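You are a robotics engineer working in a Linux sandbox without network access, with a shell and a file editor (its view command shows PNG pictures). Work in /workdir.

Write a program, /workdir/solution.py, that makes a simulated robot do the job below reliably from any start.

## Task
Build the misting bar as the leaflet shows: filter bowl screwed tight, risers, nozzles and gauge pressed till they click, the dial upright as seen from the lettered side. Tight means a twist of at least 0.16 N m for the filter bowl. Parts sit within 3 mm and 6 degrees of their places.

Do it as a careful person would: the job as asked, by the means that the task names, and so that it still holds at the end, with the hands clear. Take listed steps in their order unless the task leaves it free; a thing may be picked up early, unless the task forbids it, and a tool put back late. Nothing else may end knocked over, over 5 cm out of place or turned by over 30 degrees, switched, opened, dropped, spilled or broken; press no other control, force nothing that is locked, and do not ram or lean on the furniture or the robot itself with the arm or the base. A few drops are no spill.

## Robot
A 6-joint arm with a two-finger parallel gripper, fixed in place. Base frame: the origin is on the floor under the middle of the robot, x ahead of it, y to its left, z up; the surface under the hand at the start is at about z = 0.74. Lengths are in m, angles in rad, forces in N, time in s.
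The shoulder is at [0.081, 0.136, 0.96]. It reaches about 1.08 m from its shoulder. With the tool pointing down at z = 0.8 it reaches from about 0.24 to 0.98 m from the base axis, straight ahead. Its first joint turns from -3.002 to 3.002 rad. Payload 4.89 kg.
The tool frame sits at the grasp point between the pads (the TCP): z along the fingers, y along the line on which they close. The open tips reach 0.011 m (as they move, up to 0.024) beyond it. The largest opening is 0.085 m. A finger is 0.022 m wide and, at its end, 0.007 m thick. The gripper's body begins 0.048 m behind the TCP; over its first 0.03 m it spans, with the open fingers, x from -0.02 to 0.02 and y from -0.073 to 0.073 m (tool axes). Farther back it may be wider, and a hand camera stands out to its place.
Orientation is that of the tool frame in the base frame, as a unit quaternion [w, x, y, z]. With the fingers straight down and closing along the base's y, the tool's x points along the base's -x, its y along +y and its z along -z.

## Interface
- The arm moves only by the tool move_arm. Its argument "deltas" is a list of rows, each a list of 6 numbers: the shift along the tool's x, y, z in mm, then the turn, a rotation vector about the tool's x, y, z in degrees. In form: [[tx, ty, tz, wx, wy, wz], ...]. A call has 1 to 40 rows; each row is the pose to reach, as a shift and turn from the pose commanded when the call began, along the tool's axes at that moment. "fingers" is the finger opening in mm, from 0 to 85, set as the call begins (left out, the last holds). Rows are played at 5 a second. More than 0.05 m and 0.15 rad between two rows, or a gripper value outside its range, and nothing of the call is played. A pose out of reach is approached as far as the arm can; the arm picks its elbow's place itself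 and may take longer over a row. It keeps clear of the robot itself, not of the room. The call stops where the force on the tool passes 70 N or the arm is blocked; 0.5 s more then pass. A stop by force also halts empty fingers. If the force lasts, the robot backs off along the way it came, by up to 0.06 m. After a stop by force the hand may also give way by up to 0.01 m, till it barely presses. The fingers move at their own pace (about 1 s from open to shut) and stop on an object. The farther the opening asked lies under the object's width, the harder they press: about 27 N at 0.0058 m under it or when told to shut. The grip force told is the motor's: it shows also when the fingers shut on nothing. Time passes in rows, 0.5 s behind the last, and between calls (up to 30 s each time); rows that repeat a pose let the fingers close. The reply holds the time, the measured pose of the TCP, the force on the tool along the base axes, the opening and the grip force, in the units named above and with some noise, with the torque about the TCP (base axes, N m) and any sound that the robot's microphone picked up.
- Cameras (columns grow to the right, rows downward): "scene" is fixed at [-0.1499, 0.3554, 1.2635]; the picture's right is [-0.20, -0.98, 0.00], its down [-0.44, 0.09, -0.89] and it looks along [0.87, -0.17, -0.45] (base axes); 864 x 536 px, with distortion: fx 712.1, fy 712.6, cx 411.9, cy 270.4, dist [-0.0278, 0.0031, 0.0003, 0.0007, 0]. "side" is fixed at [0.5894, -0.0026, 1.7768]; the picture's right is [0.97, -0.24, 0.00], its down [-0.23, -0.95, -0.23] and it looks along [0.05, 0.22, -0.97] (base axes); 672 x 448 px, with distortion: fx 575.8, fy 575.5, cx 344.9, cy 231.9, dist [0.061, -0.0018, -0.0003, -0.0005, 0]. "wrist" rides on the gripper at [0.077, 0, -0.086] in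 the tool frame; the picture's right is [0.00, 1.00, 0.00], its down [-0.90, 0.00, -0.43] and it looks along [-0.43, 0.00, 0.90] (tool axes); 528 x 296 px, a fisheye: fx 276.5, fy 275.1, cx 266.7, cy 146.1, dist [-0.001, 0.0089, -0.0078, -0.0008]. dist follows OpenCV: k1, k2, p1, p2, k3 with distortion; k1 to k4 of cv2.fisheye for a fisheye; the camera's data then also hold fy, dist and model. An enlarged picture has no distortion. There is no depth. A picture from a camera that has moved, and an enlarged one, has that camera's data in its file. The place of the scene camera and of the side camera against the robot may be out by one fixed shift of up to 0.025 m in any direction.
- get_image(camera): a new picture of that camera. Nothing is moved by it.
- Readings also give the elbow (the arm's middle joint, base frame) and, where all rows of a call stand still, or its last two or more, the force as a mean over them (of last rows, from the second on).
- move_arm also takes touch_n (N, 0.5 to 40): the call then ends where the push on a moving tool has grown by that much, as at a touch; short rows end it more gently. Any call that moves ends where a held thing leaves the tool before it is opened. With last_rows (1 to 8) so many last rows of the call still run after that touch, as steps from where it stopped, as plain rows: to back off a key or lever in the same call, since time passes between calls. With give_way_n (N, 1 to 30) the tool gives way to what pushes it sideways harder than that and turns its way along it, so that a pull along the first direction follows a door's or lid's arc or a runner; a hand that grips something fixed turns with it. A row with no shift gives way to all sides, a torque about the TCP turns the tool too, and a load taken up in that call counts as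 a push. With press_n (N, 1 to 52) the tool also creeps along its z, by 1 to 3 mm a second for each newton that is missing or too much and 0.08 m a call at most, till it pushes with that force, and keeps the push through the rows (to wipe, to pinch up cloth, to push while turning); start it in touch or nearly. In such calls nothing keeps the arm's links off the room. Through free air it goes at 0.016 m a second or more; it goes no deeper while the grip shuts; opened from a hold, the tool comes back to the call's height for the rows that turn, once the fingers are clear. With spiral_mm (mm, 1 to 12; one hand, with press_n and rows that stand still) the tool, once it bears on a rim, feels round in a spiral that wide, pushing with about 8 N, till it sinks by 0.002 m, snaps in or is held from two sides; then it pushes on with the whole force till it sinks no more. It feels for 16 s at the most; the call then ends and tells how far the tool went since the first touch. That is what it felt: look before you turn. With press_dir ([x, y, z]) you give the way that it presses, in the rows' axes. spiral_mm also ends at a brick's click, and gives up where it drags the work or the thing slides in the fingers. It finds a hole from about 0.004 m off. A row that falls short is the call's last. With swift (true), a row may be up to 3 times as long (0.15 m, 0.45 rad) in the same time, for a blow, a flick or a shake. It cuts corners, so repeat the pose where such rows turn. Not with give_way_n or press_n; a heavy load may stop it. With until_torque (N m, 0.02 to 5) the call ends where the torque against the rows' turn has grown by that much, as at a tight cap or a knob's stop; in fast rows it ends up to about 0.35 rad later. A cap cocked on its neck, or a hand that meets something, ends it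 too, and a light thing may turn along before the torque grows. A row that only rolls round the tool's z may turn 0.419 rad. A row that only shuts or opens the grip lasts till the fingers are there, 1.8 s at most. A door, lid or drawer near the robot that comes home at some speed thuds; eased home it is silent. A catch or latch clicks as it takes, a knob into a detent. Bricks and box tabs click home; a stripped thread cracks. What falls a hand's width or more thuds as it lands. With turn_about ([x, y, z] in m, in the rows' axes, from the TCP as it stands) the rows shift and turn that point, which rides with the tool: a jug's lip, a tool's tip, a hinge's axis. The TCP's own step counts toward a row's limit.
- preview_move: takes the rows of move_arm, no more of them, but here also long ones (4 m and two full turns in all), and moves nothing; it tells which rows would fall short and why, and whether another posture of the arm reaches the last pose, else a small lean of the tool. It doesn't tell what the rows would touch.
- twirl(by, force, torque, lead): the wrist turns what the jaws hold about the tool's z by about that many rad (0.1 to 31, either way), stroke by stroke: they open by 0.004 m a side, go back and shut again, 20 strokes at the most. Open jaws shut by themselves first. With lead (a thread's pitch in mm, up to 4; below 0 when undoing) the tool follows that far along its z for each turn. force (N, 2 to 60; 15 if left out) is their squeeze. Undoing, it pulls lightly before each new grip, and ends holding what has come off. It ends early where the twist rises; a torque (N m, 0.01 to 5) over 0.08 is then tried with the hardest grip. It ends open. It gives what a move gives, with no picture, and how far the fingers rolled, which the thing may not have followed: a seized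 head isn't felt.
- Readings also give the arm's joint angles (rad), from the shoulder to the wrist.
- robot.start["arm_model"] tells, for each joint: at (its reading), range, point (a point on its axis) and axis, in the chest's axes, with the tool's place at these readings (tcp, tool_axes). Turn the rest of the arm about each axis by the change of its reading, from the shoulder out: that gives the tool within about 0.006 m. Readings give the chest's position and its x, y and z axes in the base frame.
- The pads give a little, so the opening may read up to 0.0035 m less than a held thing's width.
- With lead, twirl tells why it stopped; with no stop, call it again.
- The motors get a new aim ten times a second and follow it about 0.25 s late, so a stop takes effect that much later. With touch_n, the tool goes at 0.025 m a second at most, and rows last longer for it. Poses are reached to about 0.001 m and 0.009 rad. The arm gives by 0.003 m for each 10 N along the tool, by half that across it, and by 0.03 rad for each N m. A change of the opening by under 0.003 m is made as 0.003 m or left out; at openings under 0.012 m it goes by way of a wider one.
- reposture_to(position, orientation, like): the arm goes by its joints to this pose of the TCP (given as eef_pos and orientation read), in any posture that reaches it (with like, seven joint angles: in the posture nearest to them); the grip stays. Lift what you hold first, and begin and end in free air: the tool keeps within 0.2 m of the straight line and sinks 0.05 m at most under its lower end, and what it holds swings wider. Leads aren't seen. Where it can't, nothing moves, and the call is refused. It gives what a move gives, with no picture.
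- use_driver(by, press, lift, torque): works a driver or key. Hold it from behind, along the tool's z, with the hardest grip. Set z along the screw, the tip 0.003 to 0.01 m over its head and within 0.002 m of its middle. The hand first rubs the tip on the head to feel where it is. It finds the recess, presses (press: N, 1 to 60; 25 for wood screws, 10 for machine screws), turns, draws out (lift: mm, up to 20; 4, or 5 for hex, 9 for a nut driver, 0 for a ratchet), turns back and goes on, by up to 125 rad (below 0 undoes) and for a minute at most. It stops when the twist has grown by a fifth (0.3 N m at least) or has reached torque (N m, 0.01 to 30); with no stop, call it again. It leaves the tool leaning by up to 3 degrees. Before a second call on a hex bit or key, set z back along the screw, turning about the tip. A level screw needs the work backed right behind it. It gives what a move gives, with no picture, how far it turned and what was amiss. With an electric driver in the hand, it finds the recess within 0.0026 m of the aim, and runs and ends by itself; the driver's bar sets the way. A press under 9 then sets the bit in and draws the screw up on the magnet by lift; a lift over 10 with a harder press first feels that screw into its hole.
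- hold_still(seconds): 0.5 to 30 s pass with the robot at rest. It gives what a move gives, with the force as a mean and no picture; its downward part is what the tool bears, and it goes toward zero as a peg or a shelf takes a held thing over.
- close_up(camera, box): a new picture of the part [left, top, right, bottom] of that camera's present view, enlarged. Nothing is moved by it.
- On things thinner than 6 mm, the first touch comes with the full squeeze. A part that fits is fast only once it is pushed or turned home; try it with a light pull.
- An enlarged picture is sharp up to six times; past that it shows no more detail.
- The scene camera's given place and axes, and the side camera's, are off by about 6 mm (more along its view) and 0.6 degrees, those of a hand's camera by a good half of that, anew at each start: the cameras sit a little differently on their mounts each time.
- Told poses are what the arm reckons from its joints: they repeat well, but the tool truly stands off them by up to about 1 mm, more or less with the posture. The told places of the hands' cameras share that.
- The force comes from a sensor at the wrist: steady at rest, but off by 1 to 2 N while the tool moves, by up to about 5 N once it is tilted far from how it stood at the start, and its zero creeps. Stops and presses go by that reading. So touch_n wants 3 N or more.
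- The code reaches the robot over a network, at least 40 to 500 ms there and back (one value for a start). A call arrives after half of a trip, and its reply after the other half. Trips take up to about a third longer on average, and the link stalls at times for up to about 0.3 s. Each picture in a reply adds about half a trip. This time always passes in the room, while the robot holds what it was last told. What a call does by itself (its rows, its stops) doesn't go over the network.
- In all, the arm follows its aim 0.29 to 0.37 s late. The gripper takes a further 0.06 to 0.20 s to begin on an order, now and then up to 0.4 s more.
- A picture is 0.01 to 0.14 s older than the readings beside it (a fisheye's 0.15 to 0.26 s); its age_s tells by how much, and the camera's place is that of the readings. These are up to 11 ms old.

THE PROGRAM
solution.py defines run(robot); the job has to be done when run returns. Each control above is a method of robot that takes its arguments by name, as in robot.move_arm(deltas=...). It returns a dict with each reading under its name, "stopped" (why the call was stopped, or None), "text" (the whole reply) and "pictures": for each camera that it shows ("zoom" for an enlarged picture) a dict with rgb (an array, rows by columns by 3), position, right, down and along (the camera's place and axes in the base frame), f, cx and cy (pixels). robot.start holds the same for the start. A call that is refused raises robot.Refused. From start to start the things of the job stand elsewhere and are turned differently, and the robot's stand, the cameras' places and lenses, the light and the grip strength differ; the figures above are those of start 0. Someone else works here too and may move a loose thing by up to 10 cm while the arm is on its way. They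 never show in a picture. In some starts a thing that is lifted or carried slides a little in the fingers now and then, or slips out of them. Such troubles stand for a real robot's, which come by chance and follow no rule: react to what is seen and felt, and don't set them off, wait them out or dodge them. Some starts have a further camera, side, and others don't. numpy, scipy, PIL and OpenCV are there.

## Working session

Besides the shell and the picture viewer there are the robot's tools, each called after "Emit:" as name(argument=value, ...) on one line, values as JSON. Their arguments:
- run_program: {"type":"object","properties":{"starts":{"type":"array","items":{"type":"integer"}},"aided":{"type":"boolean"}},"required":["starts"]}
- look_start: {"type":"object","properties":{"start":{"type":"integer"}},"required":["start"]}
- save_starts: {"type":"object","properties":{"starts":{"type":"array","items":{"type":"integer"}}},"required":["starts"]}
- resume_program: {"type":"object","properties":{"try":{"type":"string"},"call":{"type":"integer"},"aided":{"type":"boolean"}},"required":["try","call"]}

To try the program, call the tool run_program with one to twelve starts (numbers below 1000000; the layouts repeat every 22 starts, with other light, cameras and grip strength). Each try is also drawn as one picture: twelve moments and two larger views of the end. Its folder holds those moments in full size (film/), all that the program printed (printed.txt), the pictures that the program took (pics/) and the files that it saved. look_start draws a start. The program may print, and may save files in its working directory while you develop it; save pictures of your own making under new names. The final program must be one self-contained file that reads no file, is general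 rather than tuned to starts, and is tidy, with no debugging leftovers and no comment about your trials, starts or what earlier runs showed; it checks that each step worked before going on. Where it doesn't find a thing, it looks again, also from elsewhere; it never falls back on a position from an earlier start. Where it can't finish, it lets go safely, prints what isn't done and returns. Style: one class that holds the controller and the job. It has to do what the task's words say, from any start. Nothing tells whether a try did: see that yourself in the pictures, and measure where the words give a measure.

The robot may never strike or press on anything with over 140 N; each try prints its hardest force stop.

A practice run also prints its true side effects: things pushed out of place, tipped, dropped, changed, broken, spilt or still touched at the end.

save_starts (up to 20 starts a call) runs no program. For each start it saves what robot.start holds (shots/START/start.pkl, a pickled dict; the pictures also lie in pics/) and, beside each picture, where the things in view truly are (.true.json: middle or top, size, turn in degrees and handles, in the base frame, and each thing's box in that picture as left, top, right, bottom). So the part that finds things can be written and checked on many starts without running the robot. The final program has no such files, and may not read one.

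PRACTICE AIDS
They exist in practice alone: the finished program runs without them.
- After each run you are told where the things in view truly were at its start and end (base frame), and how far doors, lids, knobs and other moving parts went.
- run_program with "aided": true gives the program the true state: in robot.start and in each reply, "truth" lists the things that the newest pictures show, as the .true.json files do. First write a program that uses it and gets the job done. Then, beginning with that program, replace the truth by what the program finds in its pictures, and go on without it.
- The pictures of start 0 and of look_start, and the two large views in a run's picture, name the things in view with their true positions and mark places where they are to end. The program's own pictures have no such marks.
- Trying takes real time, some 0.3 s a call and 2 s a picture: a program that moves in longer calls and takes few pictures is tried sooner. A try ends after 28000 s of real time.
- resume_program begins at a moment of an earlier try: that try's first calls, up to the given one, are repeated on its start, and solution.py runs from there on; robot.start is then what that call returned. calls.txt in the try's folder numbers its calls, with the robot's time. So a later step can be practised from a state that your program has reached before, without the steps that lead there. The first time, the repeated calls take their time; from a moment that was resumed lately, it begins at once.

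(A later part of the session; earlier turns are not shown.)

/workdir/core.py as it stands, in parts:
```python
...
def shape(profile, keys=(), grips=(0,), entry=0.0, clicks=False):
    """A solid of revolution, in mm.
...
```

```bash
cd /workdir; sed -n 1260,1740p core.py
```

```text
    def lift(self):
        """Lifts what is in the fingers, gently at first; lets go of it if it turns out to be fast on something."""
        p = self.aim[0] + LIFT * np.linspace(0.2, 1, 10)[:, None] ** 2 * UP
        if not self.play(p, np.repeat(self.aim[1][None], len(p), 0), touch_n=8):
            self.disturbed = True
            self.release()
            raise RuntimeError("it does not come away")

    def release(self):
        """Lets go without pushing or pulling, and lifts the hand clear."""
        self.unload()
        part, self.held = self.held, None
        self.wait(fingers=(part.shape.girth + 0.01) / MM)
        self.rise()

    def way_out(self, part):
        """The side to which a lying part has to roll the least before it is easy to grasp, or else has most room."""
        best, best_way = -np.inf, None
        for way in np.array([[1], [-1]]) * across(part.axis)[0]:
            for distance in (0.01, 0.02, 0.035, 0.05, 0.07):
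                moved = piece(part.name, part.foot + distance * way, part.axis)
                skin = self.samples(moved, middle(moved) + UP)[:, :3]
                if np.minimum(self.solids(skin, [part]), self.room(skin)).min() < 0:
                    break
                with self.without(part, moved):
                    plan = self.choose(moved, moved, best + 15 * distance)
                merit = plan.merit - 15 * distance if plan else distance - 9
                if merit > best:
                    best, best_way = merit, way
        return best_way

    def roll_free(self, part):
        """Rolls a lying part under the shut fingertips, away from whatever is too close to it; True if it could."""
        side, centre = self.way_out(part) if abs(part.axis[2]) < 0.7 else None, middle(part)
        if side is None:
            return False
        grid = np.meshgrid(np.radians([0, 15, 30, 45, 60]), AZIMUTHS[::2], AZIMUTHS[::6], np.array([-4, -1, 2]) * MM)
        lean, azimuth, yaw, ahead = (g.ravel() for g in grid)
        upright = np.stack([np.cross(UP, side), side, -UP], -1)
        R = turn(lean[:, None] * heading(azimuth)) @ turn(yaw[:, None] * UP) @ upright
        edge = np.column_stack([-np.tanh(R[:, 2, :2] * 8) * [0.011, 0.007], 0 * lean + self.tip(0)])
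        p = centre + part.shape.girth / 2 * UP + ahead[:, None] * side - (R @ edge[..., None])[..., 0]
        ease = self.ease(p, R, part, 0.0, 0.03, False) - 30 * ahead
        if not np.isfinite(ease).any():
            return False
        best = np.argmax(ease)
        travel = 0.5 * part.shape.radius - ahead[best]
        self.wait(fingers=0)
        self.go(p[best] + 0.03 * UP, R[best], 0.0)
        self.zero_load()
        self.shift(-0.034 * UP, 0.002, touch_n=4)
        self.shift(2 * travel * side, 0.003, press_n=5, press_dir=(-UP @ self.R).tolist())
        self.shift(0.03 * UP, 0.005)
        part.foot = part.foot + travel * side
        return True

    def clear_around(self, part):
        """Lays aside the nearest loose part that leaves no room for a finger beside this one; True if there was one."""
        others = [other for other in self.parts if not other.seated and other is not part]
        gaps = [self.gap_to(part, self.samples(other, middle(part))[:, :3]).min() for other in others]
        for other in (others[k] for k in np.argsort(gaps) if gaps[k] < 0.018):
            if self.choose(other, other):
                self.lay_down(self.pick(other, self.rests(other)[0], clearing=False))
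                return True
        return False

    def pick(self, part, goal, clearing=True):
        """Measures the part from close by and lifts it; returns the pose that this grasp can take it to.

        Where it cannot be grasped well, what is in the way is laid aside, or the part is rolled into the open.
        """
        plan = self.plan(part, goal)
        for attempt in range(7):
            if plan:
                self.go(self.over(plan.p, plan.R), plan.R, OPEN)
            else:
                self.viewpoint(middle(part), 0.22, UP)
            self.study(part)
            plan = self.plan(part, goal)
            cramped = plan is None or plan.merit < -0.6 and attempt < 2 and self.hemmed_in(part)
            if cramped and (clearing and self.clear_around(part) or self.roll_free(part)):
                plan = self.plan(part, goal)
            elif plan is None:
                break
            elif np.trace(self.R.T @ plan.R) > 1 + 2 * np.cos(0.6) or attempt > 2:
                self.clasp(part, plan.p, plan.R, plan.opening)
                self.lift()
                return plan.goal
        raise RuntimeError("there is no way to grasp it")

    def hemmed_in(self, part):
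        """Whether the part is lying and something is in the way of a finger on either side of it."""
        beside = np.array([[1], [-1]]) * across(part.axis)[0] * (part.shape.radius + 0.008)
        return abs(part.axis[2]) < 0.5 and self.solids(middle(part) + beside, [part], 0.02).min() < 0.012

    def grip_photo(self):
        """A picture of the held part in which only edges count, since the fingers shade its colours."""
        picture = self.photo(middle(self.held), self.held.shape.length / 2 + 0.015)
        picture.classes = ~np.zeros_like(picture.classes)
        return picture

    def fit_grip(self, pictures):
        """The pose of the held part that the pictures show, and whether it has slid in the fingers.

        The clear bowl has too few edges to tell.
        """
        part = self.held
        pivot = nearest(part, self.p + 0.01 * self.R[:, 2])
        sight = unit(pivot - pictures[0].position)

        def merit(trial):
            slide = np.linalg.norm(nearest(trial, pivot) - pivot) + abs((trial.foot - part.foot) @ part.axis)
            return trial.score - 5 * slide - 0.2 * np.linalg.norm(trial.axis - part.axis)

        with self.without(part):
            still = piece(part.name, part.foot, part.axis)
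            still.score = self.fit([still], pictures, [0.0005] * 3 + [0.005] * 3, 0.001, self.R, pivot=pivot)
            trials = [piece(part.name, pivot + slide + swing @ (part.foot - pivot), swing @ part.axis)
                      for slide in (-0.005 * sight, 0.0, 0.005 * sight, -0.012 * UP, -0.02 * UP)
                      for swing in turn(np.radians(np.arange(-20, 21, 5))[:, None] * self.R[:, 1])]
            for trial in trials:
                trial.score = self.suits([trial], pictures, 0.009)
            trials = sorted(trials, key=merit)[-4:]
            for trial in trials:
                spread = [0.004, 0.0007, 0.004, 0.005, 0.05, 0.005]
                trial.score = self.fit([trial], pictures, spread, 0.009, self.R, pivot=pivot)
        best = max(trials, key=merit)
        pictures[0].still, pictures[0].best = still, best  # DEV
        slid = merit(best) > still.score + 0.05 and part.name != "bowl"
        return best if slid else still, slid

    def check_grip(self, free=True):
        """Looks whether the held part has slid in the fingers; returns the picture and the pose that it shows.

        What lies behind the part can pass for it. So a hand that is free to move looks from a second place too.
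        """
        picture = self.grip_photo()
        seen, slid = self.fit_grip([picture])
        if slid and free:
            start, first = self.aim, (self.p, self.R)
            self.sidestep(0.02, self.width)
            views = [(picture, *first), (self.grip_photo(), self.p, self.R)]
            self.go(*start, self.width)
            for view, p, R in views:
                view.position, view.axes = self.p + self.R @ R.T @ (view.position - p), view.axes @ R @ self.R.T
            seen, slid = self.fit_grip([view for view, _, _ in views])
        if slid:
            self.take_up(self.held, seen)
        return picture, seen

    def bring(self, goal, height, lift=MM):
        """Carries the held part to this height over the goal, however it has come to sit in the fingers."""
        part = self.held
        for _ in range(4):
            p, R = self.poses(self.grip, goal.foot + lift * UP, goal.axis)
            ease = self.ease(p[0], R[0], part, part.shape.girth + 0.01, height, False)
            if not np.isfinite(ease).any():
                raise RuntimeError("it sits badly in the fingers")
            self.go(p[0, np.argmax(ease)] + (height - lift) * UP, R[0, np.argmax(ease)], self.width)
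            view = self.check_grip()
            if np.linalg.norm(part.foot - goal.foot - height * UP) < 0.008 and part.axis @ goal.axis > np.cos(0.15):
                return view
        raise RuntimeError("it keeps moving in the fingers")

    def lower(self, goal, height, step, **options):
        """Moves the held part in a straight line to this height over the goal; True if nothing stopped it."""
        R = turn(np.cross(self.aim[1] @ self.grip.axis, goal.axis)) @ self.aim[1]
        return self.play(*self.line(goal.foot + height * UP - R @ self.grip.foot, R, step), **options)

    def lay_down(self, rest):
        self.bring(rest, 0.025, 0.006)
        self.zero_load()
        self.lower(rest, -0.003, 0.002, touch_n=3)
        self.release()

    def press(self, force, rows=8, **options):
        return self.wait(rows, press_n=force, press_dir=(-UP @ self.R).tolist(), **options)

    def insert(self, goal, stop):
        """Slides the held part onto its seat, to this height over it, feeling for the way if it lands on the rim."""
        part, entry = self.held, self.held.shape.entry
        view = self.bring(goal, entry + 0.02)
        if part.name == "gauge" and self.faces_lens(self.grip.axis):
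            swing = turn(self.dial_error(*view) * UP)
            R = swing @ turn(np.cross(part.axis, UP)) @ self.R
            p = goal.foot - R @ self.grip.foot
            if self.ease(p, R, part, part.shape.girth + 0.01, entry + 0.02, False) > -1.0:
                self.go(p + (entry + 0.02) * UP, R, self.width)
        self.zero_load()
        self.clicked, self.screwed = False, 0.0
        if self.lower(goal, entry + 0.008, 0.006, touch_n=7):
            self.zero_load()
            self.lower(goal, stop, 0.003, touch_n=5)
        for least, options in ((0.007, {}), (0.0105, {"spiral_mm": 4}), (0.0105, {"spiral_mm": 3})):
            if not self.clicked and part.foot[2] - goal.foot[2] > stop + least:
                self.press(7, 5, **options)
        if not self.clicked and part.foot[2] - goal.foot[2] > min(0.7 * entry, stop + 0.014):
            raise RuntimeError("it does not go in")

    def swivel(self, part, angle, step=0.14, **options):
        """Turns the hand about the part's upright axis."""
        swings = turn(np.linspace(0, angle, int(abs(angle) / step) + 2)[1:, None] * UP)
        return self.play(part.foot + swings @ (self.aim[0] - part.foot), swings @ self.aim[1], **options)

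    def grip_to_turn(self, part, angle, opening):
        """Grips the part on its seat such that it can be turned; returns how much of the angle one stroke allows."""
        grasps = self.grasps(part.shape)
        p, R = (pose[grasps.central] for pose in self.poses(grasps, part.foot, UP))
        ease = self.ease(p, R, part, opening, HOVER)
        q = self.joints(p.reshape(-1, 3), R.reshape(-1, 3, 3)).reshape(*ease.shape, 6)
        way, best = int(np.sign(angle)) or 1, (-np.inf, None, 0)
        smooth = np.abs(np.roll(q, -way, 1) - q).sum(axis=2) < 1.5
        for steps in range(1, min(int(abs(angle) / AZIMUTHS[1]) + 2, 20)):
            ease = np.where(smooth, np.minimum(ease, np.roll(ease, -way, 1)), -np.inf)
            reach = min(steps * AZIMUTHS[1], abs(angle))
            merit = grasps.firm[grasps.central, None] + ease + 0.5 * np.log(reach + 0.01)
            if merit.max() > best[0]:
                best = merit.max(), np.unravel_index(merit.argmax(), merit.shape), way * reach
        if best[1] is None:
            raise RuntimeError("there is no room to turn it")
        self.clasp(part, p[best[1]], R[best[1]], opening)
        return best[2]

    def push(self, part):
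        """Presses the part home from above with the shut fingertips."""
        angle = np.radians([0, 15, -15, 30, -30])
        axis = np.stack([np.sin(angle), 0 * angle, -np.cos(angle)], -1)
        touch = np.stack([-0.005 * np.sign(angle), 0 * angle, 0 * angle + self.tip(0)], -1)
        p, R = self.poses(Record(foot=touch - part.shape.length * axis, axis=axis), part.foot, UP)
        ease = self.ease(p, R, part, 0.0, 0.04, False)
        if not np.isfinite(ease).any():
            raise RuntimeError("there is no room to push it")
        best = np.unravel_index(ease.argmax(), ease.shape)
        self.wait(fingers=0)
        self.go(p[best] + 0.03 * UP, R[best], 0.0)
        self.zero_load()
        self.shift(-0.036 * UP, 0.002, touch_n=4)
        self.press(36 if part.shape.clicks else 8, 12)
        self.unload()
        self.rise()

    # ---- the job ----

    def dial_error(self, picture, gauge):
        """The turn about the vertical that would set the dial upright, read from its red needle."""
        first = unit(np.cross(np.cross(gauge.axis, self.bar.axes[:, 0]), gauge.axis))
        grid = np.mgrid[-140:141, -140:141].transpose(1, 2, 0) * 0.1 * MM
        face = gauge.foot + gauge.shape.length * gauge.axis + grid @ [first, np.cross(gauge.axis, first)]
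        tint, seen = self.lookup(picture, face, picture.tones[..., 1])
        seen &= np.linalg.norm(grid, axis=2) < 0.014
        red = tint[seen] - np.median(tint[seen]) if seen.mean() > 0.4 else np.zeros(1)
        if np.percentile(red, 99.5) < 0.08:
            raise RuntimeError("its dial cannot be read")
        spots = grid[seen][red > 0.45 * np.percentile(red, 99.5)]
        way = cv2.fitLine((spots / MM).astype(np.float32), cv2.DIST_HUBER, 0.3, 0.001, 0.001)[:2, 0]
        way = way * np.sign(way @ spots.mean(axis=0))
        return (NEEDLE - np.arctan2(way[1], way[0]) + np.pi) % (2 * np.pi) - np.pi

    def set_dial(self, gauge, goal):
        """Turns the gauge in its port, before it is pressed home, until the dial is upright."""
        for _ in range(12):
            if self.held and self.faces_lens(self.grip.axis):
                error = self.dial_error(*self.check_grip(free=False))
                if abs(error) < np.radians(1.5):
                    return
                if abs(error) < 0.2:
                    self.swivel(gauge, error)
                    continue
                self.release()
            else:
                if self.held:
                    self.release()
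                self.viewpoint(middle(gauge), 0.2, UP)
                error = self.dial_error(self.study(gauge)[0], gauge)
            gauge.foot, gauge.axis = goal.foot + MM * UP, UP
            self.swivel(gauge, self.grip_to_turn(gauge, error, gauge.shape.girth + 0.012))
            if abs(error) < 0.1 and not self.faces_lens(self.grip.axis):
                return
        raise RuntimeError("its dial does not come upright")

    def tighten(self, bowl, goal):
        """Screws the bowl down, stroke by stroke, until it resists with more than the twist that is asked for.

        The twist is taken from how the load falls as the fingers open, since the sensor's zero moves with the wrist.
        """
        if self.held:
            self.release()
        opening = bowl.shape.girth + 0.02
        bowl.foot, bowl.axis = goal.foot + THREAD_DEPTH * UP, UP
        stroke = self.grip_to_turn(bowl, -2 * np.pi, opening)
        start, self.disturbed = self.aim, True
        for _ in range(60):
            self.zero_load()
            step = 0.14 if self.screwed - stroke < 0.9 * THREAD_ANGLE else 0.07
            if not self.swivel(bowl, stroke, step, until_torque=1.2 * TIGHT):
                for _ in range(4):
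                    if self.twist(bowl) < 1.6 * TIGHT:
                        self.swivel(bowl, -0.035)
            self.wait(2)
            twist, self.held = self.twist(bowl), None
            self.wait(fingers=opening / MM)
            self.wait(2)
            back = np.arctan2(np.cross(self.R[:, 1], start[1][:, 1])[2], start[1][:, 1] @ self.R[:, 1])
            back = (back + 0.3) % (2 * np.pi) - 0.3
            self.screwed += back
            if twist - self.twist(bowl) > TIGHT:
                return self.rise()
            if self.screwed > 2 * THREAD_ANGLE:
                break
            bowl.foot, bowl.axis = goal.foot + THREAD_DEPTH * UP, UP
            self.swivel(bowl, back)
            self.play(*self.line(*start, 0.01))
            self.close(bowl, opening)
        self.screwed = 0.0
        raise RuntimeError("it does not come tight")

    def twist(self, part):
        """The torque on the hand about the part's upright axis."""
        return self.load[5] + np.cross(self.p - part.foot, self.load[:3])[2]

    def captive(self):
        """Whether the held part, which has not clicked, resists a light pull or a push to either side."""
        self.unload()
        self.shift(0.004 * UP, 0.002)
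        self.clicked = self.load[2] < -7
        pushes = []
        for way in () if self.clicked else (0.003, -0.006, 0.003):
            self.shift(way * self.R[:, 1], 0.002)
            self.wait(2)
            pushes.append(self.load[:3] @ self.R[:, 1])
        self.shift(-0.003 * UP, 0.002)
        return self.clicked or pushes[1] - pushes[0] > 3

    @staticmethod
    def upright_on(part, goal):
        """Whether the part stands in its seat, home or not."""
        offset = part.foot - goal.foot
        return np.hypot(*offset[:2]) < 0.005 and part.axis[2] > np.cos(0.12) and abs(offset[2]) < 0.011

    def secure(self, part, goal):
        """Takes a part that is in its seat the rest of the way, lets go of it and checks that it is home."""
        if part.name == "bowl":
            self.tighten(part, goal)
            if self.screwed > 0.75 * THREAD_ANGLE:
                part.foot, part.axis, part.seated = goal.foot, UP, True
                return
        elif part.name == "gauge" and not self.clicked:
            self.set_dial(part, goal)
        for force in (22, 28):
            if self.held and part.shape.clicks and not self.clicked:
                self.press(force)
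        if self.held and part.shape.clicks and not self.clicked and not self.captive():
            self.lift()
            self.set_aside()
            raise RuntimeError("it missed its seat")
        if self.held:
            self.release()
        for pushes in range(3):
            self.wait(fingers=OPEN / MM)
            pressed = self.clicked or pushes or not part.shape.clicks
            part.foot, part.axis = goal.foot, UP
            glance = self.photo(middle(part), part.shape.length / 2 + 0.02)
            part.score = self.suits([part], [glance], 0.002)
            if part.score < 0.6 or part.name == "bowl" or part.shape.clicks and not self.clicked:
                self.study(part, glance)
            if not self.upright_on(part, goal):
                raise RuntimeError("it is not in its seat")
            if pressed and part.foot[2] - goal.foot[2] < 0.003:
                part.foot, part.axis, part.seated = goal.foot, UP, True
                return
            if part.name == "bowl" or pushes == 2:
                raise RuntimeError("it is not home")
            self.push(part)

    def install(self, goal):
        """Tries to fit a part of the goal's kind in the goal's pose, and ends with an empty hand.

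        A part that stands in its seat but will not go home is taken out again at every other try.
        """
        name, failures, stubborn = goal.name, 0, False
        stop = {"bowl": THREAD_DEPTH - 0.001, "gauge": 0.004}.get(name, -0.001)
        self.clicked = False
        for _ in range(8):
            fitting = False
            try:
                if self.held and (failures > 1 or self.held.name != name):
                    failures = 0
                    self.set_aside()
                if self.disturbed and not self.held:
                    self.remeasure()
                part = self.held or self.locate(name)
                part = next((other for other in self.loose(name) if self.upright_on(other, goal)), part)
                stubborn = not self.held and not stubborn and self.upright_on(part, goal)
                if not self.held and not stubborn:
                    reached = self.pick(part, goal)
                    if reached is not goal:
                        self.lay_down(reached)
                        continue
                fitting = True
                if self.held:
                    self.insert(goal, stop)
                return self.secure(part, goal)
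            except RuntimeError as trouble:
                print(f"{name}: {trouble}")
                failures += 1
                self.disturbed |= fitting
                self.back_off(goal)
        if self.held:
            self.set_aside()

    def back_off(self, goal):
        """Gets the hand into free air after a step went wrong; a part that is in its seat is left there."""
        try:
            if self.held and self.upright_on(self.held, goal):
                self.release()
            elif self.clearance(self.q[None], self.width, [self.held], laden=bool(self.held))[0] < 0.02:
                self.rise()
        except RuntimeError as trouble:
            print(f"{goal.name}: {trouble}")

    def set_aside(self):
        """Lays the held part down in the open."""
        part = self.held
        rests = [(self.leaning(rest, pitch), 0.02 * k + 0.3 * abs(pitch))
                 for k, rest in enumerate(self.rests(part)) for pitch in (0, -0.5, 0.5, 1.0)]
        ease = [self.ease(*self.poses(self.grip, rest.foot + 0.006 * UP, rest.axis), part, part.shape.girth + 0.01,
                          0.03, False).max() - cost for rest, cost in rests]
        rest = rests[np.argmax(ease)][0]
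        self.lay_down(rest)
        if abs(rest.axis[2]) > 0.1:
            self.forget(part)

    def undone(self, goals):
        seated = [part for part in self.parts if part.seated]
        return [goal for goal in goals
                if not any(part.name == goal.name and self.upright_on(part, goal) for part in seated)]

    def build(self):
        """Goes through the steps in their order; where one fails, it looks over the whole bench and tries again."""
        for attempt in range(3):
            if attempt:
                self.take_stock(list(self.sweep()))
            for step in self.steps:
                for goal in self.undone(step):
                    self.install(goal)
                if self.undone(step):
                    break
            else:
                return

    def work(self):
        """Does the job, leaves the hand empty and clear, and tells what is not done."""
        for stage in (self.unfold, self.survey, self.build):
            try:
                stage()
            except Exception as trouble:
                print(f"Stopped: {trouble}")
                break
        try:
            if self.held:
                self.set_aside()
            self.rise()
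        except RuntimeError as trouble:
            print(f"While clearing away: {trouble}")
        missing = [goal.name for step in self.steps for goal in self.undone(step)]
        print(f"Not fitted: {', '.join(missing)}." if missing else "The misting bar is built.")


def run(robot):
    Assembler(robot).work()
```

```bash
cd /workdir; cut -c1-210 runs/044_start2006/calls.txt | sed -n 150,260p
```

```text
150 342.6 s move_arm
151 342.7 s close_up
152 344.9 s move_arm
153 345.0 s close_up
154 346.4 s move_arm
155 346.4 s close_up
156 352.8 s move_arm
157 352.8 s close_up
158 358.2 s move_arm
159 358.3 s close_up
160 361.0 s move_arm
161 361.1 s close_up
162 366.1 s move_arm
163 366.1 s close_up
164 369.8 s move_arm
165 369.8 s close_up
166 372.0 s move_arm
167 372.1 s close_up
168 378.8 s move_arm
169 378.8 s close_up
170 383.2 s move_arm
171 383.3 s close_up
172 385.7 s move_arm
173 385.7 s close_up
174 388.5 s move_arm
175 388.5 s close_up
176 393.9 s move_arm
177 394.0 s close_up
178 396.1 s move_arm
179 396.2 s close_up
180 401.6 s move_arm
181 401.6 s close_up
182 404.0 s move_arm
183 404.1 s close_up
184 406.9 s move_arm
185 406.9 s close_up
186 410.5 s move_arm
187 410.6 s close_up
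188 412.2 s move_arm
189 412.2 s close_up
190 420.1 s move_arm
191 420.1 s close_up
192 424.5 s move_arm
193 424.6 s close_up
194 426.9 s move_arm
195 427.0 s close_up
196 429.8 s move_arm
197 429.9 s close_up
198 435.2 s move_arm
199 435.3 s close_up
200 437.5 s move_arm
201 437.5 s close_up
202 442.9 s move_arm
203 443.0 s close_up
204 445.4 s move_arm
205 445.4 s close_up
206 448.0 s move_arm
207 448.1 s close_up
208 451.7 s move_arm
209 451.7 s close_up
210 453.3 s move_arm
211 453.4 s close_up
212 463.0 s move_arm
213 463.1 s close_up
214 467.5 s move_arm
215 467.5 s close_up
216 469.9 s move_arm
217 470.0 s close_up
218 472.8 s move_arm
219 472.8 s close_up
220 478.2 s move_arm
221 478.3 s close_up
222 480.2 s move_arm
223 480.3 s close_up
224 485.7 s move_arm
225 485.7 s close_up
226 488.1 s move_arm
227 488.2 s close_up
228 490.8 s move_arm
229 490.8 s close_up
230 494.4 s move_arm
231 494.4 s close_up
232 496.0 s move_arm
233 496.1 s close_up
234 503.4 s move_arm
235 503.4 s close_up
236 507.8 s move_arm
237 507.9 s close_up
238 510.2 s move_arm
239 510.3 s close_up
240 513.1 s move_arm
241 513.1 s close_up
242 518.5 s move_arm
243 518.6 s close_up
244 520.8 s move_arm
245 520.8 s close_up
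246 526.2 s move_arm
247 526.3 s close_up
248 528.6 s move_arm
249 528.7 s close_up
250 531.3 s move_arm
251 531.3 s close_up
252 534.9 s move_arm
253 535.0 s close_up
254 536.6 s move_arm
255 536.6 s close_up
256 544.3 s move_arm
257 544.4 s close_up
258 548.8 s move_arm
259 548.8 s close_up
260 551.2 s move_arm
```

View /workdir/runs/044_start2006/film.png

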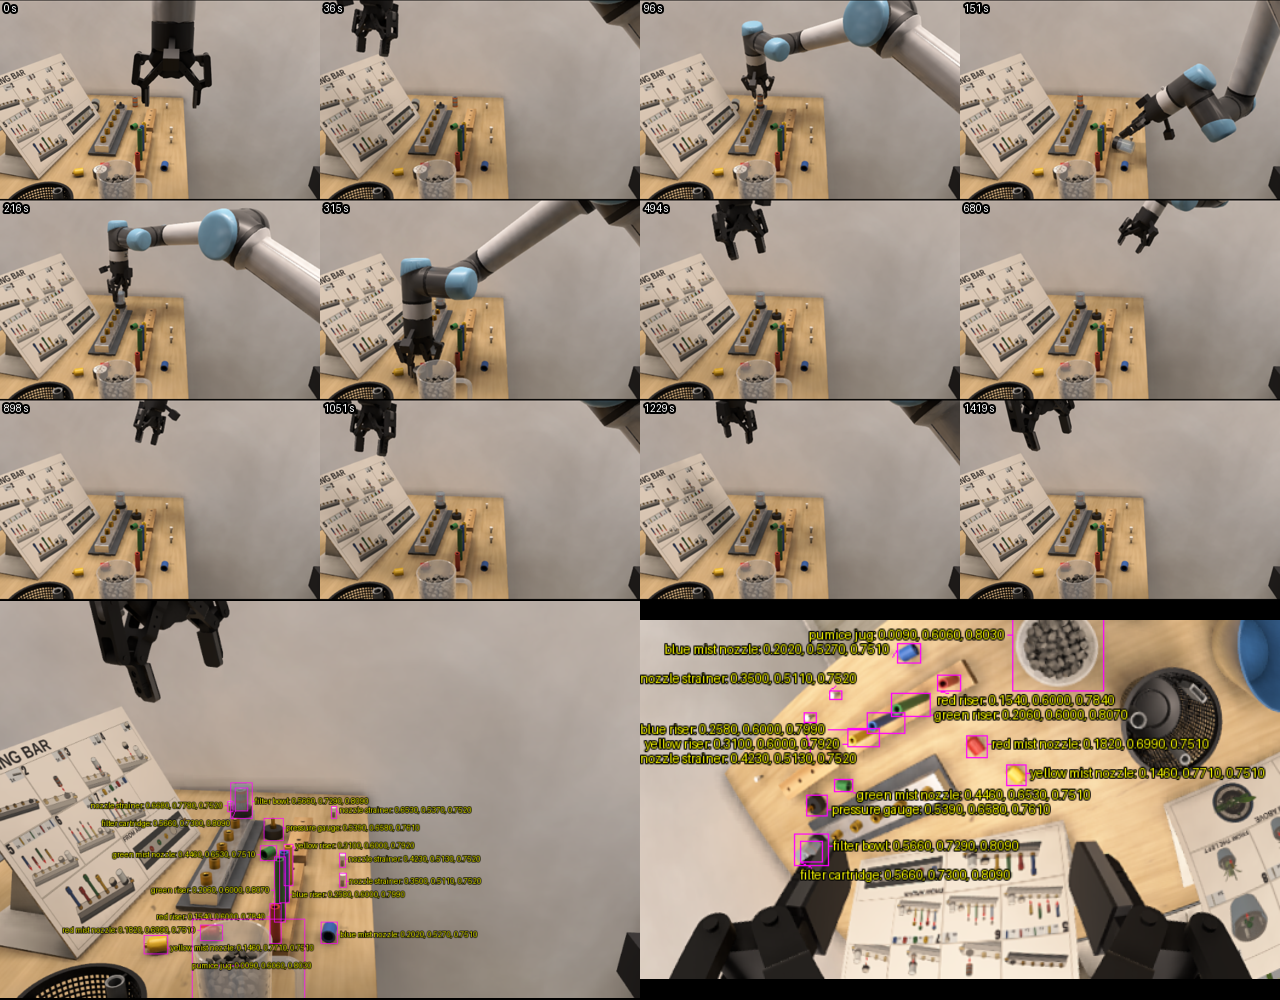

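```bash
cd /workdir; cat devlog.py; cat mk.sh; cat sm.sh show.sh; cat dev.py; sed -n 105,150p runs/044_start2006/calls.txt; ls runs/044_start2006/pics | head -80
```

```text
from core import *
import core, pickle, time, json, os, functools, traceback
from dev import truth_part, overlay
LOG=None
np.set_printoptions(suppress=True,linewidth=200)
def log(*a):
    print(*a,file=LOG,flush=True)
class Proxy:
    def __init__(s,robot,n=0): s.r=robot; s.start=robot.start; s.n=n; s.Refused=robot.Refused; s.truth=[]; s.A=None; s.last=None; s.clock=0; s.pn=0
    def __getattr__(s,name):
        f=getattr(s.r,name)
        def call(**kw):
            try: rep=f(**kw)
            except s.Refused as e:
                log('REFUSED',name,e); raise
            s.n+=1; s.clock=rep.get('clock',s.clock)
            if rep.get('truth'): s.truth=rep['truth']
            if name=='close_up': s.last=rep['pictures']['zoom']; s.pn+=1
            if name=='move_arm':
                o={k:(np.round(v,2).tolist() if k=='press_dir' else round(float(v),2)) for k,v in kw.items() if k not in('deltas','press_dir')}
                A=s.A; P=(np.array(rep['eef_pos'])-A.origin)@A.axes*1e3
                extra={k:v for k,v in rep.items() if k not in('stopped','text','clock','eef_pos','orientation','force','torque','gripper_width','gripper_force','joint angles','elbow','chest position','chest axes','truth','pictures','mean force') and not k.startswith(('joints allow','stopped in'))}
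                log(f"      #{s.n} t{s.clock:.0f} n{len(kw['deltas'])}",o or '',np.round(P,1),'F',np.round(rep['force'],1),'Tz',round(rep['torque'][2],2),'w',round(rep['gripper_width']*1e3,1),(rep['stopped'] or '').replace('stopped in row','STOP').replace('the force on the tool changed by as much as was asked','touch').split('; the comm')[0],extra or '')
            return rep
        return call
class Dev(Assembler):
    def B(s,p): return np.round((p-s.origin)@s.axes*1e3,1)
    def desc(s,p): return f"{p.name} foot{s.B(p.foot)} ax{np.round(p.axis@s.axes,2)} sc{p.score:.2f}"
    def vs(s,p):
        T=[q for q in map(truth_part,s.robot.truth) if q and q.name==p.name]
        if not T: return ''
        q=min(T,key=lambda q:np.linalg.norm(middle(q)-middle(p)))
        return f"err{np.round((middle(p)-middle(q))@s.axes*1e3,1)} {np.degrees(np.arccos(np.clip(p.axis@q.axis,-1,1))):.0f}d"
    def photo(s,*a):
        P=super().photo(*a); P.rgb=s.robot.last['rgb']; P.n=s.robot.n; P.hand=(s.p,s.R,s.width); s.pics=s.pics[-3:]+[P]; return P
    def draw(s,tag,part,pics):
        for P in pics:
            try: cv2.imwrite(f'ov/{P.n:04d}_{tag}.jpg',overlay(s,P,[part]),[1,85])
            except Exception as e: log('draw',e)
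    def dump(s,tag,**kw):
        st={k:v for k,v in s.__dict__.items() if k not in('robot','pics','reply','distances','clutter')}
        pics=[Record(**{**P.__dict__,'blurred':{},'tones':None,'classes':None,'near':None}) for P in kw.pop('pics')]
        pickle.dump(dict(state=st,pics=pics,truth=s.robot.truth,**kw),open(f'ov/{s.robot.n:04d}_{tag}.pkl','wb'))
    def study(s,part,*a,**k):
        before=piece(part.name,part.foot,part.axis); n=s.robot.n
        try: return super().study(part,*a,**k)
        finally:
            pics=[P for P in s.pics if P.n>n]; log('   study',s.desc(part),s.vs(part)); s.draw('study',part,pics)
            if s.keep: s.dump('study',pics=pics,part=part,before=before)
    def check_grip(s,*a,**k):
        part=s.held; before=piece(part.name,part.foot,part.axis); g=s.grip; f0=g.foot
        P,seen=super().check_grip(*a,**k)
        log('   grip',s.desc(part),'was',s.vs(before),'moved',np.round((s.grip.foot-f0)*1e3,1),'phi',round(np.degrees(np.arctan2(g.axis[0],-g.axis[2])),1),s.vs(part),f'| still {P.still.score:.2f} best {P.best.score:.2f}',s.vs(P.best)); s.draw('grip',seen,[P])
        if s.keep: s.dump('grip',pics=[P],part=part,before=before)
        return P,seen
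    def plan(s,part,goal,*a,**k):
        t=time.process_time(); r=super().plan(part,goal,*a,**k)
        if r is None: log(f'   plan None {time.process_time()-t:.1f}s'); return r
        ax=part.axis@r.R
        log(f"   plan merit {r.merit:.2f} phi {np.degrees(np.arctan2(ax[0],-ax[2])):.0f} tilt {np.degrees(np.arccos(-r.R[2,2])):.0f} open {r.opening*1e3:.0f}",'' if r.goal is goal else 'VIA '+s.desc(r.goal),f'{time.process_time()-t:.1f}s'); return r
    def dial_error(s,*a):
        e=super().dial_error(*a); log('   dial',round(np.degrees(e),1)); return e
    def checkpoint(s):
        st={k:v for k,v in s.__dict__.items() if k not in('robot','pics')}
        pickle.dump(st,open(f'ck_{s.robot.n}.pkl','wb')); log(f'CHECKPOINT {s.robot.n}')
    def install(s,goal):
        if s.only is not None and s.count>=s.only: raise KeyboardInterrupt
        s.count+=1; s.checkpoint(); log('INSTALL',s.desc(goal)); t=s.robot.clock
        r=super().install(goal); log(f'DONE {goal.name} {s.robot.clock-t:.0f}s'); return r
    def survey(s):
        if s.parts: return
        try: super().survey()
        except Exception: log(traceback.format_exc()); raise
        log('SURVEY',np.round(s.origin,4),np.round(s.mount*1e3,1),len(s.parts),'racks',len(s.racks))
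        for p in s.parts: log('   ',s.desc(p))
    def build(s):
        try: return super().build()
        except Exception: log(traceback.format_exc()); raise
    def remeasure(s):
        b=s.bar; t=s.robot.clock; super().remeasure(); T=[q for q in s.robot.truth if 'manifold' in q['name']]
        log('REMEASURE',np.round((s.bar.origin-b.origin)@b.axes*1e3,1),round(np.degrees(np.arcsin(s.bar.axes[:,0]@b.axes[:,1])),2),'truth',T and (np.round((np.array(T[0]['centre'])-s.bar.origin)@b.axes*1e3,1)[:2],T[0]['yaw'],round(np.degrees(np.arctan2(s.bar.axes[1,0],s.bar.axes[0,0])),2)),round(s.robot.clock-t))
    def register(s,*a,**k):
        r=super().register(*a,**k)
        if s.keep and s.distances is not None and a[0]: s.dump('register',pics=a[0],part=s.fittings[0],before=s.fittings[0])
        log('   register',round(r,2)); return r
    def twist(s,p):
        r=super().twist(p); log('      twist',round(r,2)); return r
def traced(name):
    f=getattr(Dev,name)
    @functools.wraps(f)
    def g(s,*a,**k):
        log('  >',name)
        try: return f(s,*a,**k)
        except RuntimeError as e:
            log('  !',name,e); raise
    setattr(Dev,name,g)
for n in 'locate pick clasp release bring insert secure grip_to_turn roll_free clear_around push set_dial tighten lay_down set_aside back_off take_stock captive'.split():
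    if hasattr(Dev,n): traced(n)
def run(robot,ck=None,only=None,keep=False):
    global LOG
    LOG=open('log.txt','w'); os.makedirs('ov',exist_ok=True); t=time.time()
    R=Proxy(robot,int(ck.split('_')[-1][:-4]) if ck else 0)
    if ck:
        A=Dev.__new__(Dev); A.__dict__.update(pickle.load(open(ck,'rb'))); A.robot=R
        for p in A.parts+A.fittings: p.shape=SHAPES[p.name]
        A.note(robot.start)
    else: A=Dev(R)
    R.A=A; A.pics=[]; A.only=only; A.count=0; A.keep=keep
    try: A.work() if hasattr(A,'work') else A.build()
    except KeyboardInterrupt: A.checkpoint()
    except Exception: log(traceback.format_exc()); print(traceback.format_exc()[-600:])
    print(f'calls {R.n} pics {R.pn} clock {R.clock:.0f} real {time.time()-t:.0f} cpu {time.process_time():.0f}')
#!/bin/bash
# mk.sh final | dev
cd /workdir
if [ "$1" = final ]; then grep -v '# DEV' core.py > solution.py; python3 -m py_compile solution.py && md5sum solution.py
else printf '%s\n' "import sys; sys.path.insert(0,'/workdir')" "import devlog" "def run(robot): devlog.run(robot,keep=True)" > solution.py; fi
#!/bin/bash
# sm.sh rundirs : troubles only
for r in "$@"; do echo "== $r"; python3 - "$r" <<'P'
import sys,re
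L=open(f'/workdir/runs/{sys.argv[1]}/log.txt').read().split('\n'); out=[]; last=''; n=''
for l in L:
    m=re.match(r' +#(\d+)',l)
    if m: n=m[1]
    if l.startswith('SURVEY'): out.append('S'+l.split(']')[-1])
    elif l.startswith('REMEAS'): out.append('<R'+re.sub(' +',' ',l[9:]).replace('array','').replace('np.float64','')+'>')
    elif l.startswith('DONE'): w=l.split(); out.append((w[1][0] if len(w)>3 else '')+w[-2][:3]+w[-1][:-1])
    elif l.startswith('  ! '):
        t=l.split(' ',4)[4]
        if t!=last: out.append(f'[#{n} {t}]')
        last=t; continue
    elif re.match(r'  > (roll_free|clear_around|push|captive|set_aside)',l): out.append(f'<{l[4:]}#{n}>')
    elif ' grip ' in l and not re.search(r'moved \[ ?-?0\. +-?0\. +-?0\.\]',l): out.append(f'<slid#{n} '+re.sub(' +',' ',l[l.index('was'):l.index('|')])+'>')
    elif ' grip ' in l and (m:=re.search(r'was err\[([^\]]*)',l)) and max(abs(float(v)) for v in m[1].split())>3: out.append(f'<off#{n} {m[1]}>')
    elif 'Error' in l or 'REFUSED' in l: out.append(l[:150])
    elif 'thud' in l or 'crack' in l or '70 N' in l or 'blocked' in l: out.append(f'<#{n} '+re.sub(' +',' ',l[l.index(' w '):])[:70]+'>')
    last=''
print(*out)
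P
done
#!/bin/bash
# show.sh run a b
python3 - "$@" <<'Q'
import sys,re
r,a,b=sys.argv[1],int(sys.argv[2]),int(sys.argv[3]); n=0; prev=None
for l in open(f'/workdir/runs/{r}/log.txt'):
    m=re.match(r' +#(\d+)',l)
    if m: n=int(m[1])
    if n>b: break
    if n>=a:
        l=re.sub(' +',' ',l.rstrip()).replace('[ ','[').replace(' ]',']').replace("'",'')
        if not re.match(r' > (locate|pick|clasp|insert|bring|secure|release)$',l): print(l[:200])
Q
from core import *
import data, json, time, copy
from mont import mont
def mk(start=None):
    import pickle
    start=start or pickle.load(open('/workdir/shots/3/start.pkl','rb'))
    return Assembler(Record(start=start))
def part(name,foot,axis=UP,fixed=False): return Record(name=name,shape=SHAPES[name],foot=np.array(foot,float),axis=np.array(axis,float),fixed=fixed)
def pic(A,c,wood=None):
    P=A.develop(c,wood); P.rgb=c['rgb']
    if 'w' in c: A.width,A.p,A.R=c['w'],c['p'],c['R']; A.mask_hand(P)
    return P
def loadpng(path):
    c=json.load(open(path[:-4]+'.json')); c['rgb']=cv2.imread(path)[...,::-1].copy(); return c
def overlay(A,P,parts,scale=1,crop=None):
    im=cv2.resize((255*(P.rgb[...,::-1]/255.)**0.8).astype(np.uint8),None,fx=scale,fy=scale,interpolation=cv2.INTER_CUBIC)
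    im[cv2.resize(np.isfinite(P.near).astype(np.uint8),im.shape[1::-1])>0,0]=140
    for p in parts:
        k=A.sketch([p],P)
        for u in (k.pixels if k else []): cv2.circle(im,tuple(np.rint(((u+0.5)*scale-0.5)*16).astype(int).tolist()),18,(255,0,255),-1,cv2.LINE_AA,4)
    if crop:
        p=parts[0]; u=(A.project(P,p.foot+p.axis*p.shape.length/2)[0]*scale)
        im=cv2.getRectSubPix(im,(crop,crop),(float(u[0]),float(u[1])))
    return im
def truth_part(t):
    n=t['name'].replace('mist ','').replace('nozzle strainer','strainer').replace('filter ','').replace('pressure ','')
    if n not in SHAPES: return None
    y,ti=np.radians([t['yaw'],t['tilt']]); a=np.sin(ti)*heading(y)+np.cos(ti)*UP
    return part(n,np.array(t['centre'])-a*SHAPES[n].length/2,a)
def manifold(A):
    W=lambda *v: A.origin+A.axes@np.array(v)
    return [part('port',W(x,0,BAR_TOP),fixed=True) for x in PORTS]+[part('spigot',W(SPIGOT,0,BAR_TOP),fixed=True)]

def residuals(A,p,pics,reach=0.0012):
    """signed outward offsets (mm) of edges, per contour: list of (h,r,kind,mean dh, mean dr)"""
    out={}
    for P in pics:
        k=A.sketch([p],P)
        if not k: continue
        found,w=A.edges(P,k,0,reach); o=k.points-p.foot; h=o@p.axis; rad=o-h[:,None]*p.axis; r=np.linalg.norm(rad,axis=1)
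        e=dot(found-k.pixels,k.normal)*k.scale
        jh=dot(A.project(P,k.points+1e-4*p.axis)[0]-k.pixels,k.normal)*k.scale/1e-4; jr=dot(A.project(P,k.points+1e-4*unit(rad))[0]-k.pixels,k.normal)*k.scale/1e-4
        for i in range(len(h)):
            if w[i]<0.5: continue
            d=np.hypot(p.shape.h-h[i],p.shape.r-r[i]); key=('rim',int(d.argmin())) if d.min()<1e-5 else ('side',int(np.searchsorted(p.shape.h,h[i])))
            out.setdefault(key,[]).append((jh[i],jr[i],e[i]*1e3))
    return out
def report(shape,outs):
    keys=sorted({k for o in outs for k in o})
    for k in keys:
        v=np.array([x for o in outs for x in o.get(k,[])]); w=np.ones(len(v))
        for _ in range(8):
            x=np.linalg.solve(v[:,:2].T*w@v[:,:2]+0.3*np.eye(2),v[:,:2].T@(w*v[:,2])); w=1/(1+((v[:,2]-v[:,:2]@x)/0.25)**2)
        print('  ',k,round(shape.h[k[1]]*1e3,1),round(shape.r[k[1]]*1e3,1),'n',len(v),'dh,dr',np.round(x,2),'w',round(w.mean(),2))
def showclasses(P):
    im=np.full(P.classes.shape+(3,),(90,0,90),np.uint8)
    for bit,c in ((DIM,(0,70,110)),(WOOD,(120,170,200)),(GREY,(130,130,130)),(LIGHT,(255,255,255)),(DARK,(0,0,0)),(ORANGE,(0,128,255)),(RED,(0,0,255)),(GREEN,(0,200,0)),(BLUE,(255,0,0)),(YELLOW,(0,255,255))):
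        im[P.classes&bit>0]=c
    return im
def scene(i):
    import pickle
    f=data.surveys()[i]; d=data.load(f); A=mk(d['start']); A.mount,o,ax=pickle.load(open('/workdir/reg.pkl','rb'))[f]; A.place_manifold(o,ax)
    A.wood=pic(A,d['pics'][1]).wood; P=[pic(A,c,A.wood) for c in d['pics'] if c['tag']=='survey']
    return A,P,d
def undump(f):
    import pickle
    d=pickle.load(open(f,'rb')); A=mk(); A.__dict__.update(d['state']); pics=[]
    for p in A.parts+A.fittings+[d['part'],d['before']]: p.shape=SHAPES[p.name]
    keep=A.p,A.R,A.width
    for P in d['pics']:
        Q=A.develop(dict(rgb=P.rgb,position=P.position,right=P.axes[0],down=P.axes[1],along=P.axes[2],f=P.f,cx=P.centre[0],cy=P.centre[1]),A.wood)
        Q.hand=getattr(P,'hand',keep); A.p,A.R,A.width=Q.hand; A.mask_hand(Q); Q.rgb=P.rgb; pics.append(Q)
    A.p,A.R,A.width=keep
    T=[q for q in map(truth_part,d['truth']) if q and q.name==d['part'].name]
    tr=min(T,key=lambda q:np.linalg.norm(middle(q)-middle(d['before'])),default=None)
    return A,pics,d['part'],d['before'],tr
105 236.0 s move_arm
106 237.1 s move_arm
107 238.4 s move_arm
108 239.5 s move_arm
109 247.6 s move_arm
110 248.5 s move_arm
111 250.7 s move_arm
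112 258.6 s move_arm
113 259.7 s move_arm
114 261.4 s move_arm
115 262.5 s move_arm
116 270.4 s move_arm
117 271.3 s move_arm
118 272.8 s move_arm
119 281.5 s move_arm
120 285.7 s move_arm
121 286.6 s move_arm
122 287.5 s move_arm
123 288.6 s move_arm
124 289.9 s move_arm
125 291.1 s move_arm
126 292.6 s move_arm
127 298.1 s move_arm
128 298.1 s close_up
129 303.5 s move_arm
130 303.6 s close_up
131 306.7 s move_arm
132 306.8 s close_up
133 308.1 s move_arm
134 308.2 s close_up
135 310.1 s move_arm
136 313.2 s move_arm
137 315.4 s move_arm
138 318.1 s move_arm
139 322.3 s move_arm
140 322.4 s close_up
141 323.9 s move_arm
142 324.0 s close_up
143 325.1 s move_arm
144 327.3 s move_arm
145 329.3 s move_arm
146 330.6 s move_arm
147 332.1 s move_arm
148 337.2 s move_arm
149 337.3 s close_up
150 342.6 s move_arm
000_scene.json
000_scene.png
000_side.json
000_side.png
000_wrist.json
000_wrist.png
002_zoom.json
002_zoom.png
005_zoom.json
005_zoom.png
007_zoom.json
007_zoom.png
010_zoom.json
010_zoom.png
011_zoom.json
011_zoom.png
013_zoom.json
013_zoom.png
014_zoom.json
014_zoom.png
017_zoom.json
017_zoom.png
018_zoom.json
018_zoom.png
021_zoom.json
021_zoom.png
022_zoom.json
022_zoom.png
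024_zoom.json
024_zoom.png
025_zoom.json
025_zoom.png
028_zoom.json
028_zoom.png
029_zoom.json
029_zoom.png
031_zoom.json
031_zoom.png
032_zoom.json
032_zoom.png
035_zoom.json
035_zoom.png
037_zoom.json
037_zoom.png
040_zoom.json
040_zoom.png
043_zoom.json
043_zoom.png
045_zoom.json
045_zoom.png
053_zoom.json
053_zoom.png
055_zoom.json
055_zoom.png
059_zoom.json
059_zoom.png
066_zoom.json
066_zoom.png
069_zoom.json
069_zoom.png
071_zoom.json
071_zoom.png
079_zoom.json
079_zoom.png
085_zoom.json
085_zoom.png
087_zoom.json
087_zoom.png
090_zoom.json
090_zoom.png
092_zoom.json
092_zoom.png
095_zoom.json
095_zoom.png
097_zoom.json
097_zoom.png
100_zoom.json
100_zoom.png
102_zoom.json
102_zoom.png
```

```bash
cd /workdir; cp core.py core_v9.py; cp solution.py solution_044.py; printf '%s\n' "import sys; sys.path.insert(0,'/workdir')" "import devlog" "def run(robot): devlog.run(robot,keep=True,only=3)" > solution.py; python3 - <<'P'
import cv2,numpy as np
ims=[cv2.imread(f'runs/044_start2006/pics/{n}_zoom.png') for n in (130,132,134,140,142,149,151,153)]
ims=[cv2.resize(i,(400,int(400*i.shape[0]/i.shape[1]))) for i in ims]
h=max(i.shape[0] for i in ims); ims=[np.pad(i,((0,h-i.shape[0]),(0,0),(0,0))) for i in ims]
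cv2.imwrite('pics/m.png',np.vstack([np.hstack(ims[:4]),np.hstack(ims[4:])]))
P
```

```text
[ WARN:0@0.020] global loadsave.cpp:275 findDecoder imread_('runs/044_start2006/pics/130_zoom.png'): can't open/read file: check file path/integrity
[ WARN:0@0.020] global loadsave.cpp:275 findDecoder imread_('runs/044_start2006/pics/132_zoom.png'): can't open/read file: check file path/integrity
[ WARN:0@0.021] global loadsave.cpp:275 findDecoder imread_('runs/044_start2006/pics/134_zoom.png'): can't open/read file: check file path/integrity
[ WARN:0@0.021] global loadsave.cpp:275 findDecoder imread_('runs/044_start2006/pics/140_zoom.png'): can't open/read file: check file path/integrity
[ WARN:0@0.021] global loadsave.cpp:275 findDecoder imread_('runs/044_start2006/pics/142_zoom.png'): can't open/read file: check file path/integrity
[ WARN:0@0.021] global loadsave.cpp:275 findDecoder imread_('runs/044_start2006/pics/149_zoom.png'): can't open/read file: check file path/integrity
[ WARN:0@0.021] global loadsave.cpp:275 findDecoder imread_('runs/044_start2006/pics/151_zoom.png'): can't open/read file: check file path/integrity
[ WARN:0@0.021] global loadsave.cpp:275 findDecoder imread_('runs/044_start2006/pics/153_zoom.png'): can't open/read file: check file path/integrity
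Traceback (most recent call last):
  File "<stdin>", line 3, in <module>
AttributeError: 'NoneType' object has no attribute 'shape'
```

View /workdir/pics/m.png

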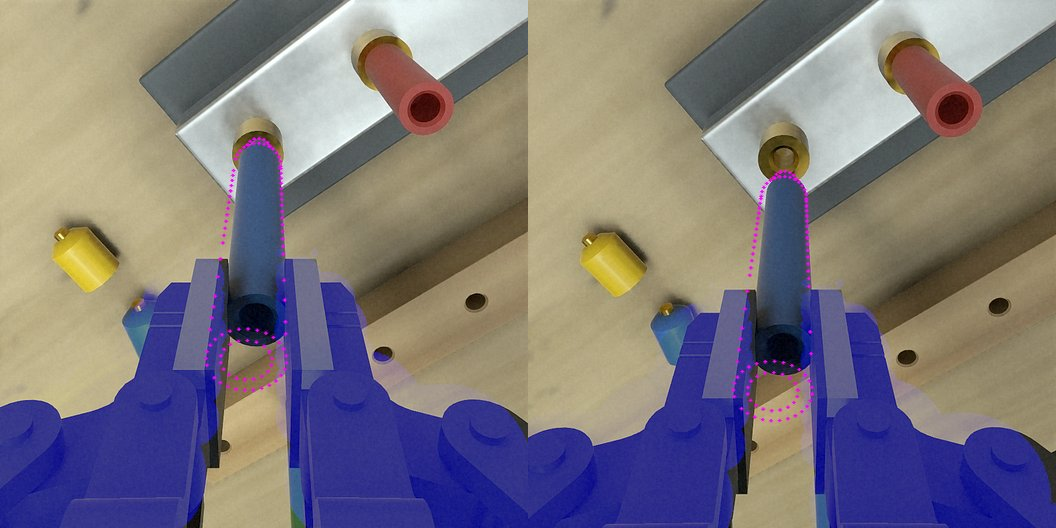

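```bash
cd /workdir; ls runs/044_start2006/pics/*.png | sed 's/.*\///' | tr '\n' ' ' | cut -c1-1200; echo; sed -n 1,12p runs/044_start2006/calls.txt
```

```text
000_scene.png 000_side.png 000_wrist.png 002_zoom.png 005_zoom.png 007_zoom.png 010_zoom.png 011_zoom.png 013_zoom.png 014_zoom.png 017_zoom.png 018_zoom.png 021_zoom.png 022_zoom.png 024_zoom.png 025_zoom.png 028_zoom.png 029_zoom.png 031_zoom.png 032_zoom.png 035_zoom.png 037_zoom.png 040_zoom.png 043_zoom.png 045_zoom.png 053_zoom.png 055_zoom.png 059_zoom.png 066_zoom.png 069_zoom.png 071_zoom.png 079_zoom.png 085_zoom.png 087_zoom.png 090_zoom.png 092_zoom.png 095_zoom.png 097_zoom.png 100_zoom.png 102_zoom.png 110_zoom.png 157_zoom.png 159_zoom.png 161_zoom.png 163_zoom.png 170_zoom.png 172_zoom.png 180_zoom.png 182_zoom.png 184_zoom.png 186_zoom.png 189_zoom.png 191_zoom.png 193_zoom.png 195_zoom.png 197_zoom.png 200_zoom.png 202_zoom.png 204_zoom.png 206_zoom.png 208_zoom.png 211_zoom.png 213_zoom.png 215_zoom.png 217_zoom.png 219_zoom.png 221_zoom.png 223_zoom.png 226_zoom.png 228_zoom.png 230_zoom.png 232_zoom.png 234_zoom.png 236_zoom.png 239_zoom.png 241_zoom.png 243_zoom.png 245_zoom.png 247_zoom.png 249_zoom.png 252_zoom.png 254_zoom.png 256_zoom.png 258_zoom.png 260_zoom.png 262_zoom.png 264_zoom.png 266_zoom.png 269_zoom.png 271_zoom.png 273_zoom.png 275_zoom.png 27

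1 1.1 s move_arm
2 1.2 s close_up
3 5.0 s move_arm
4 5.0 s close_up
5 6.7 s move_arm
6 6.7 s close_up
7 11.5 s move_arm
8 11.6 s close_up
9 11.8 s close_up
10 14.5 s move_arm
11 14.6 s close_up
12 14.8 s close_up
```

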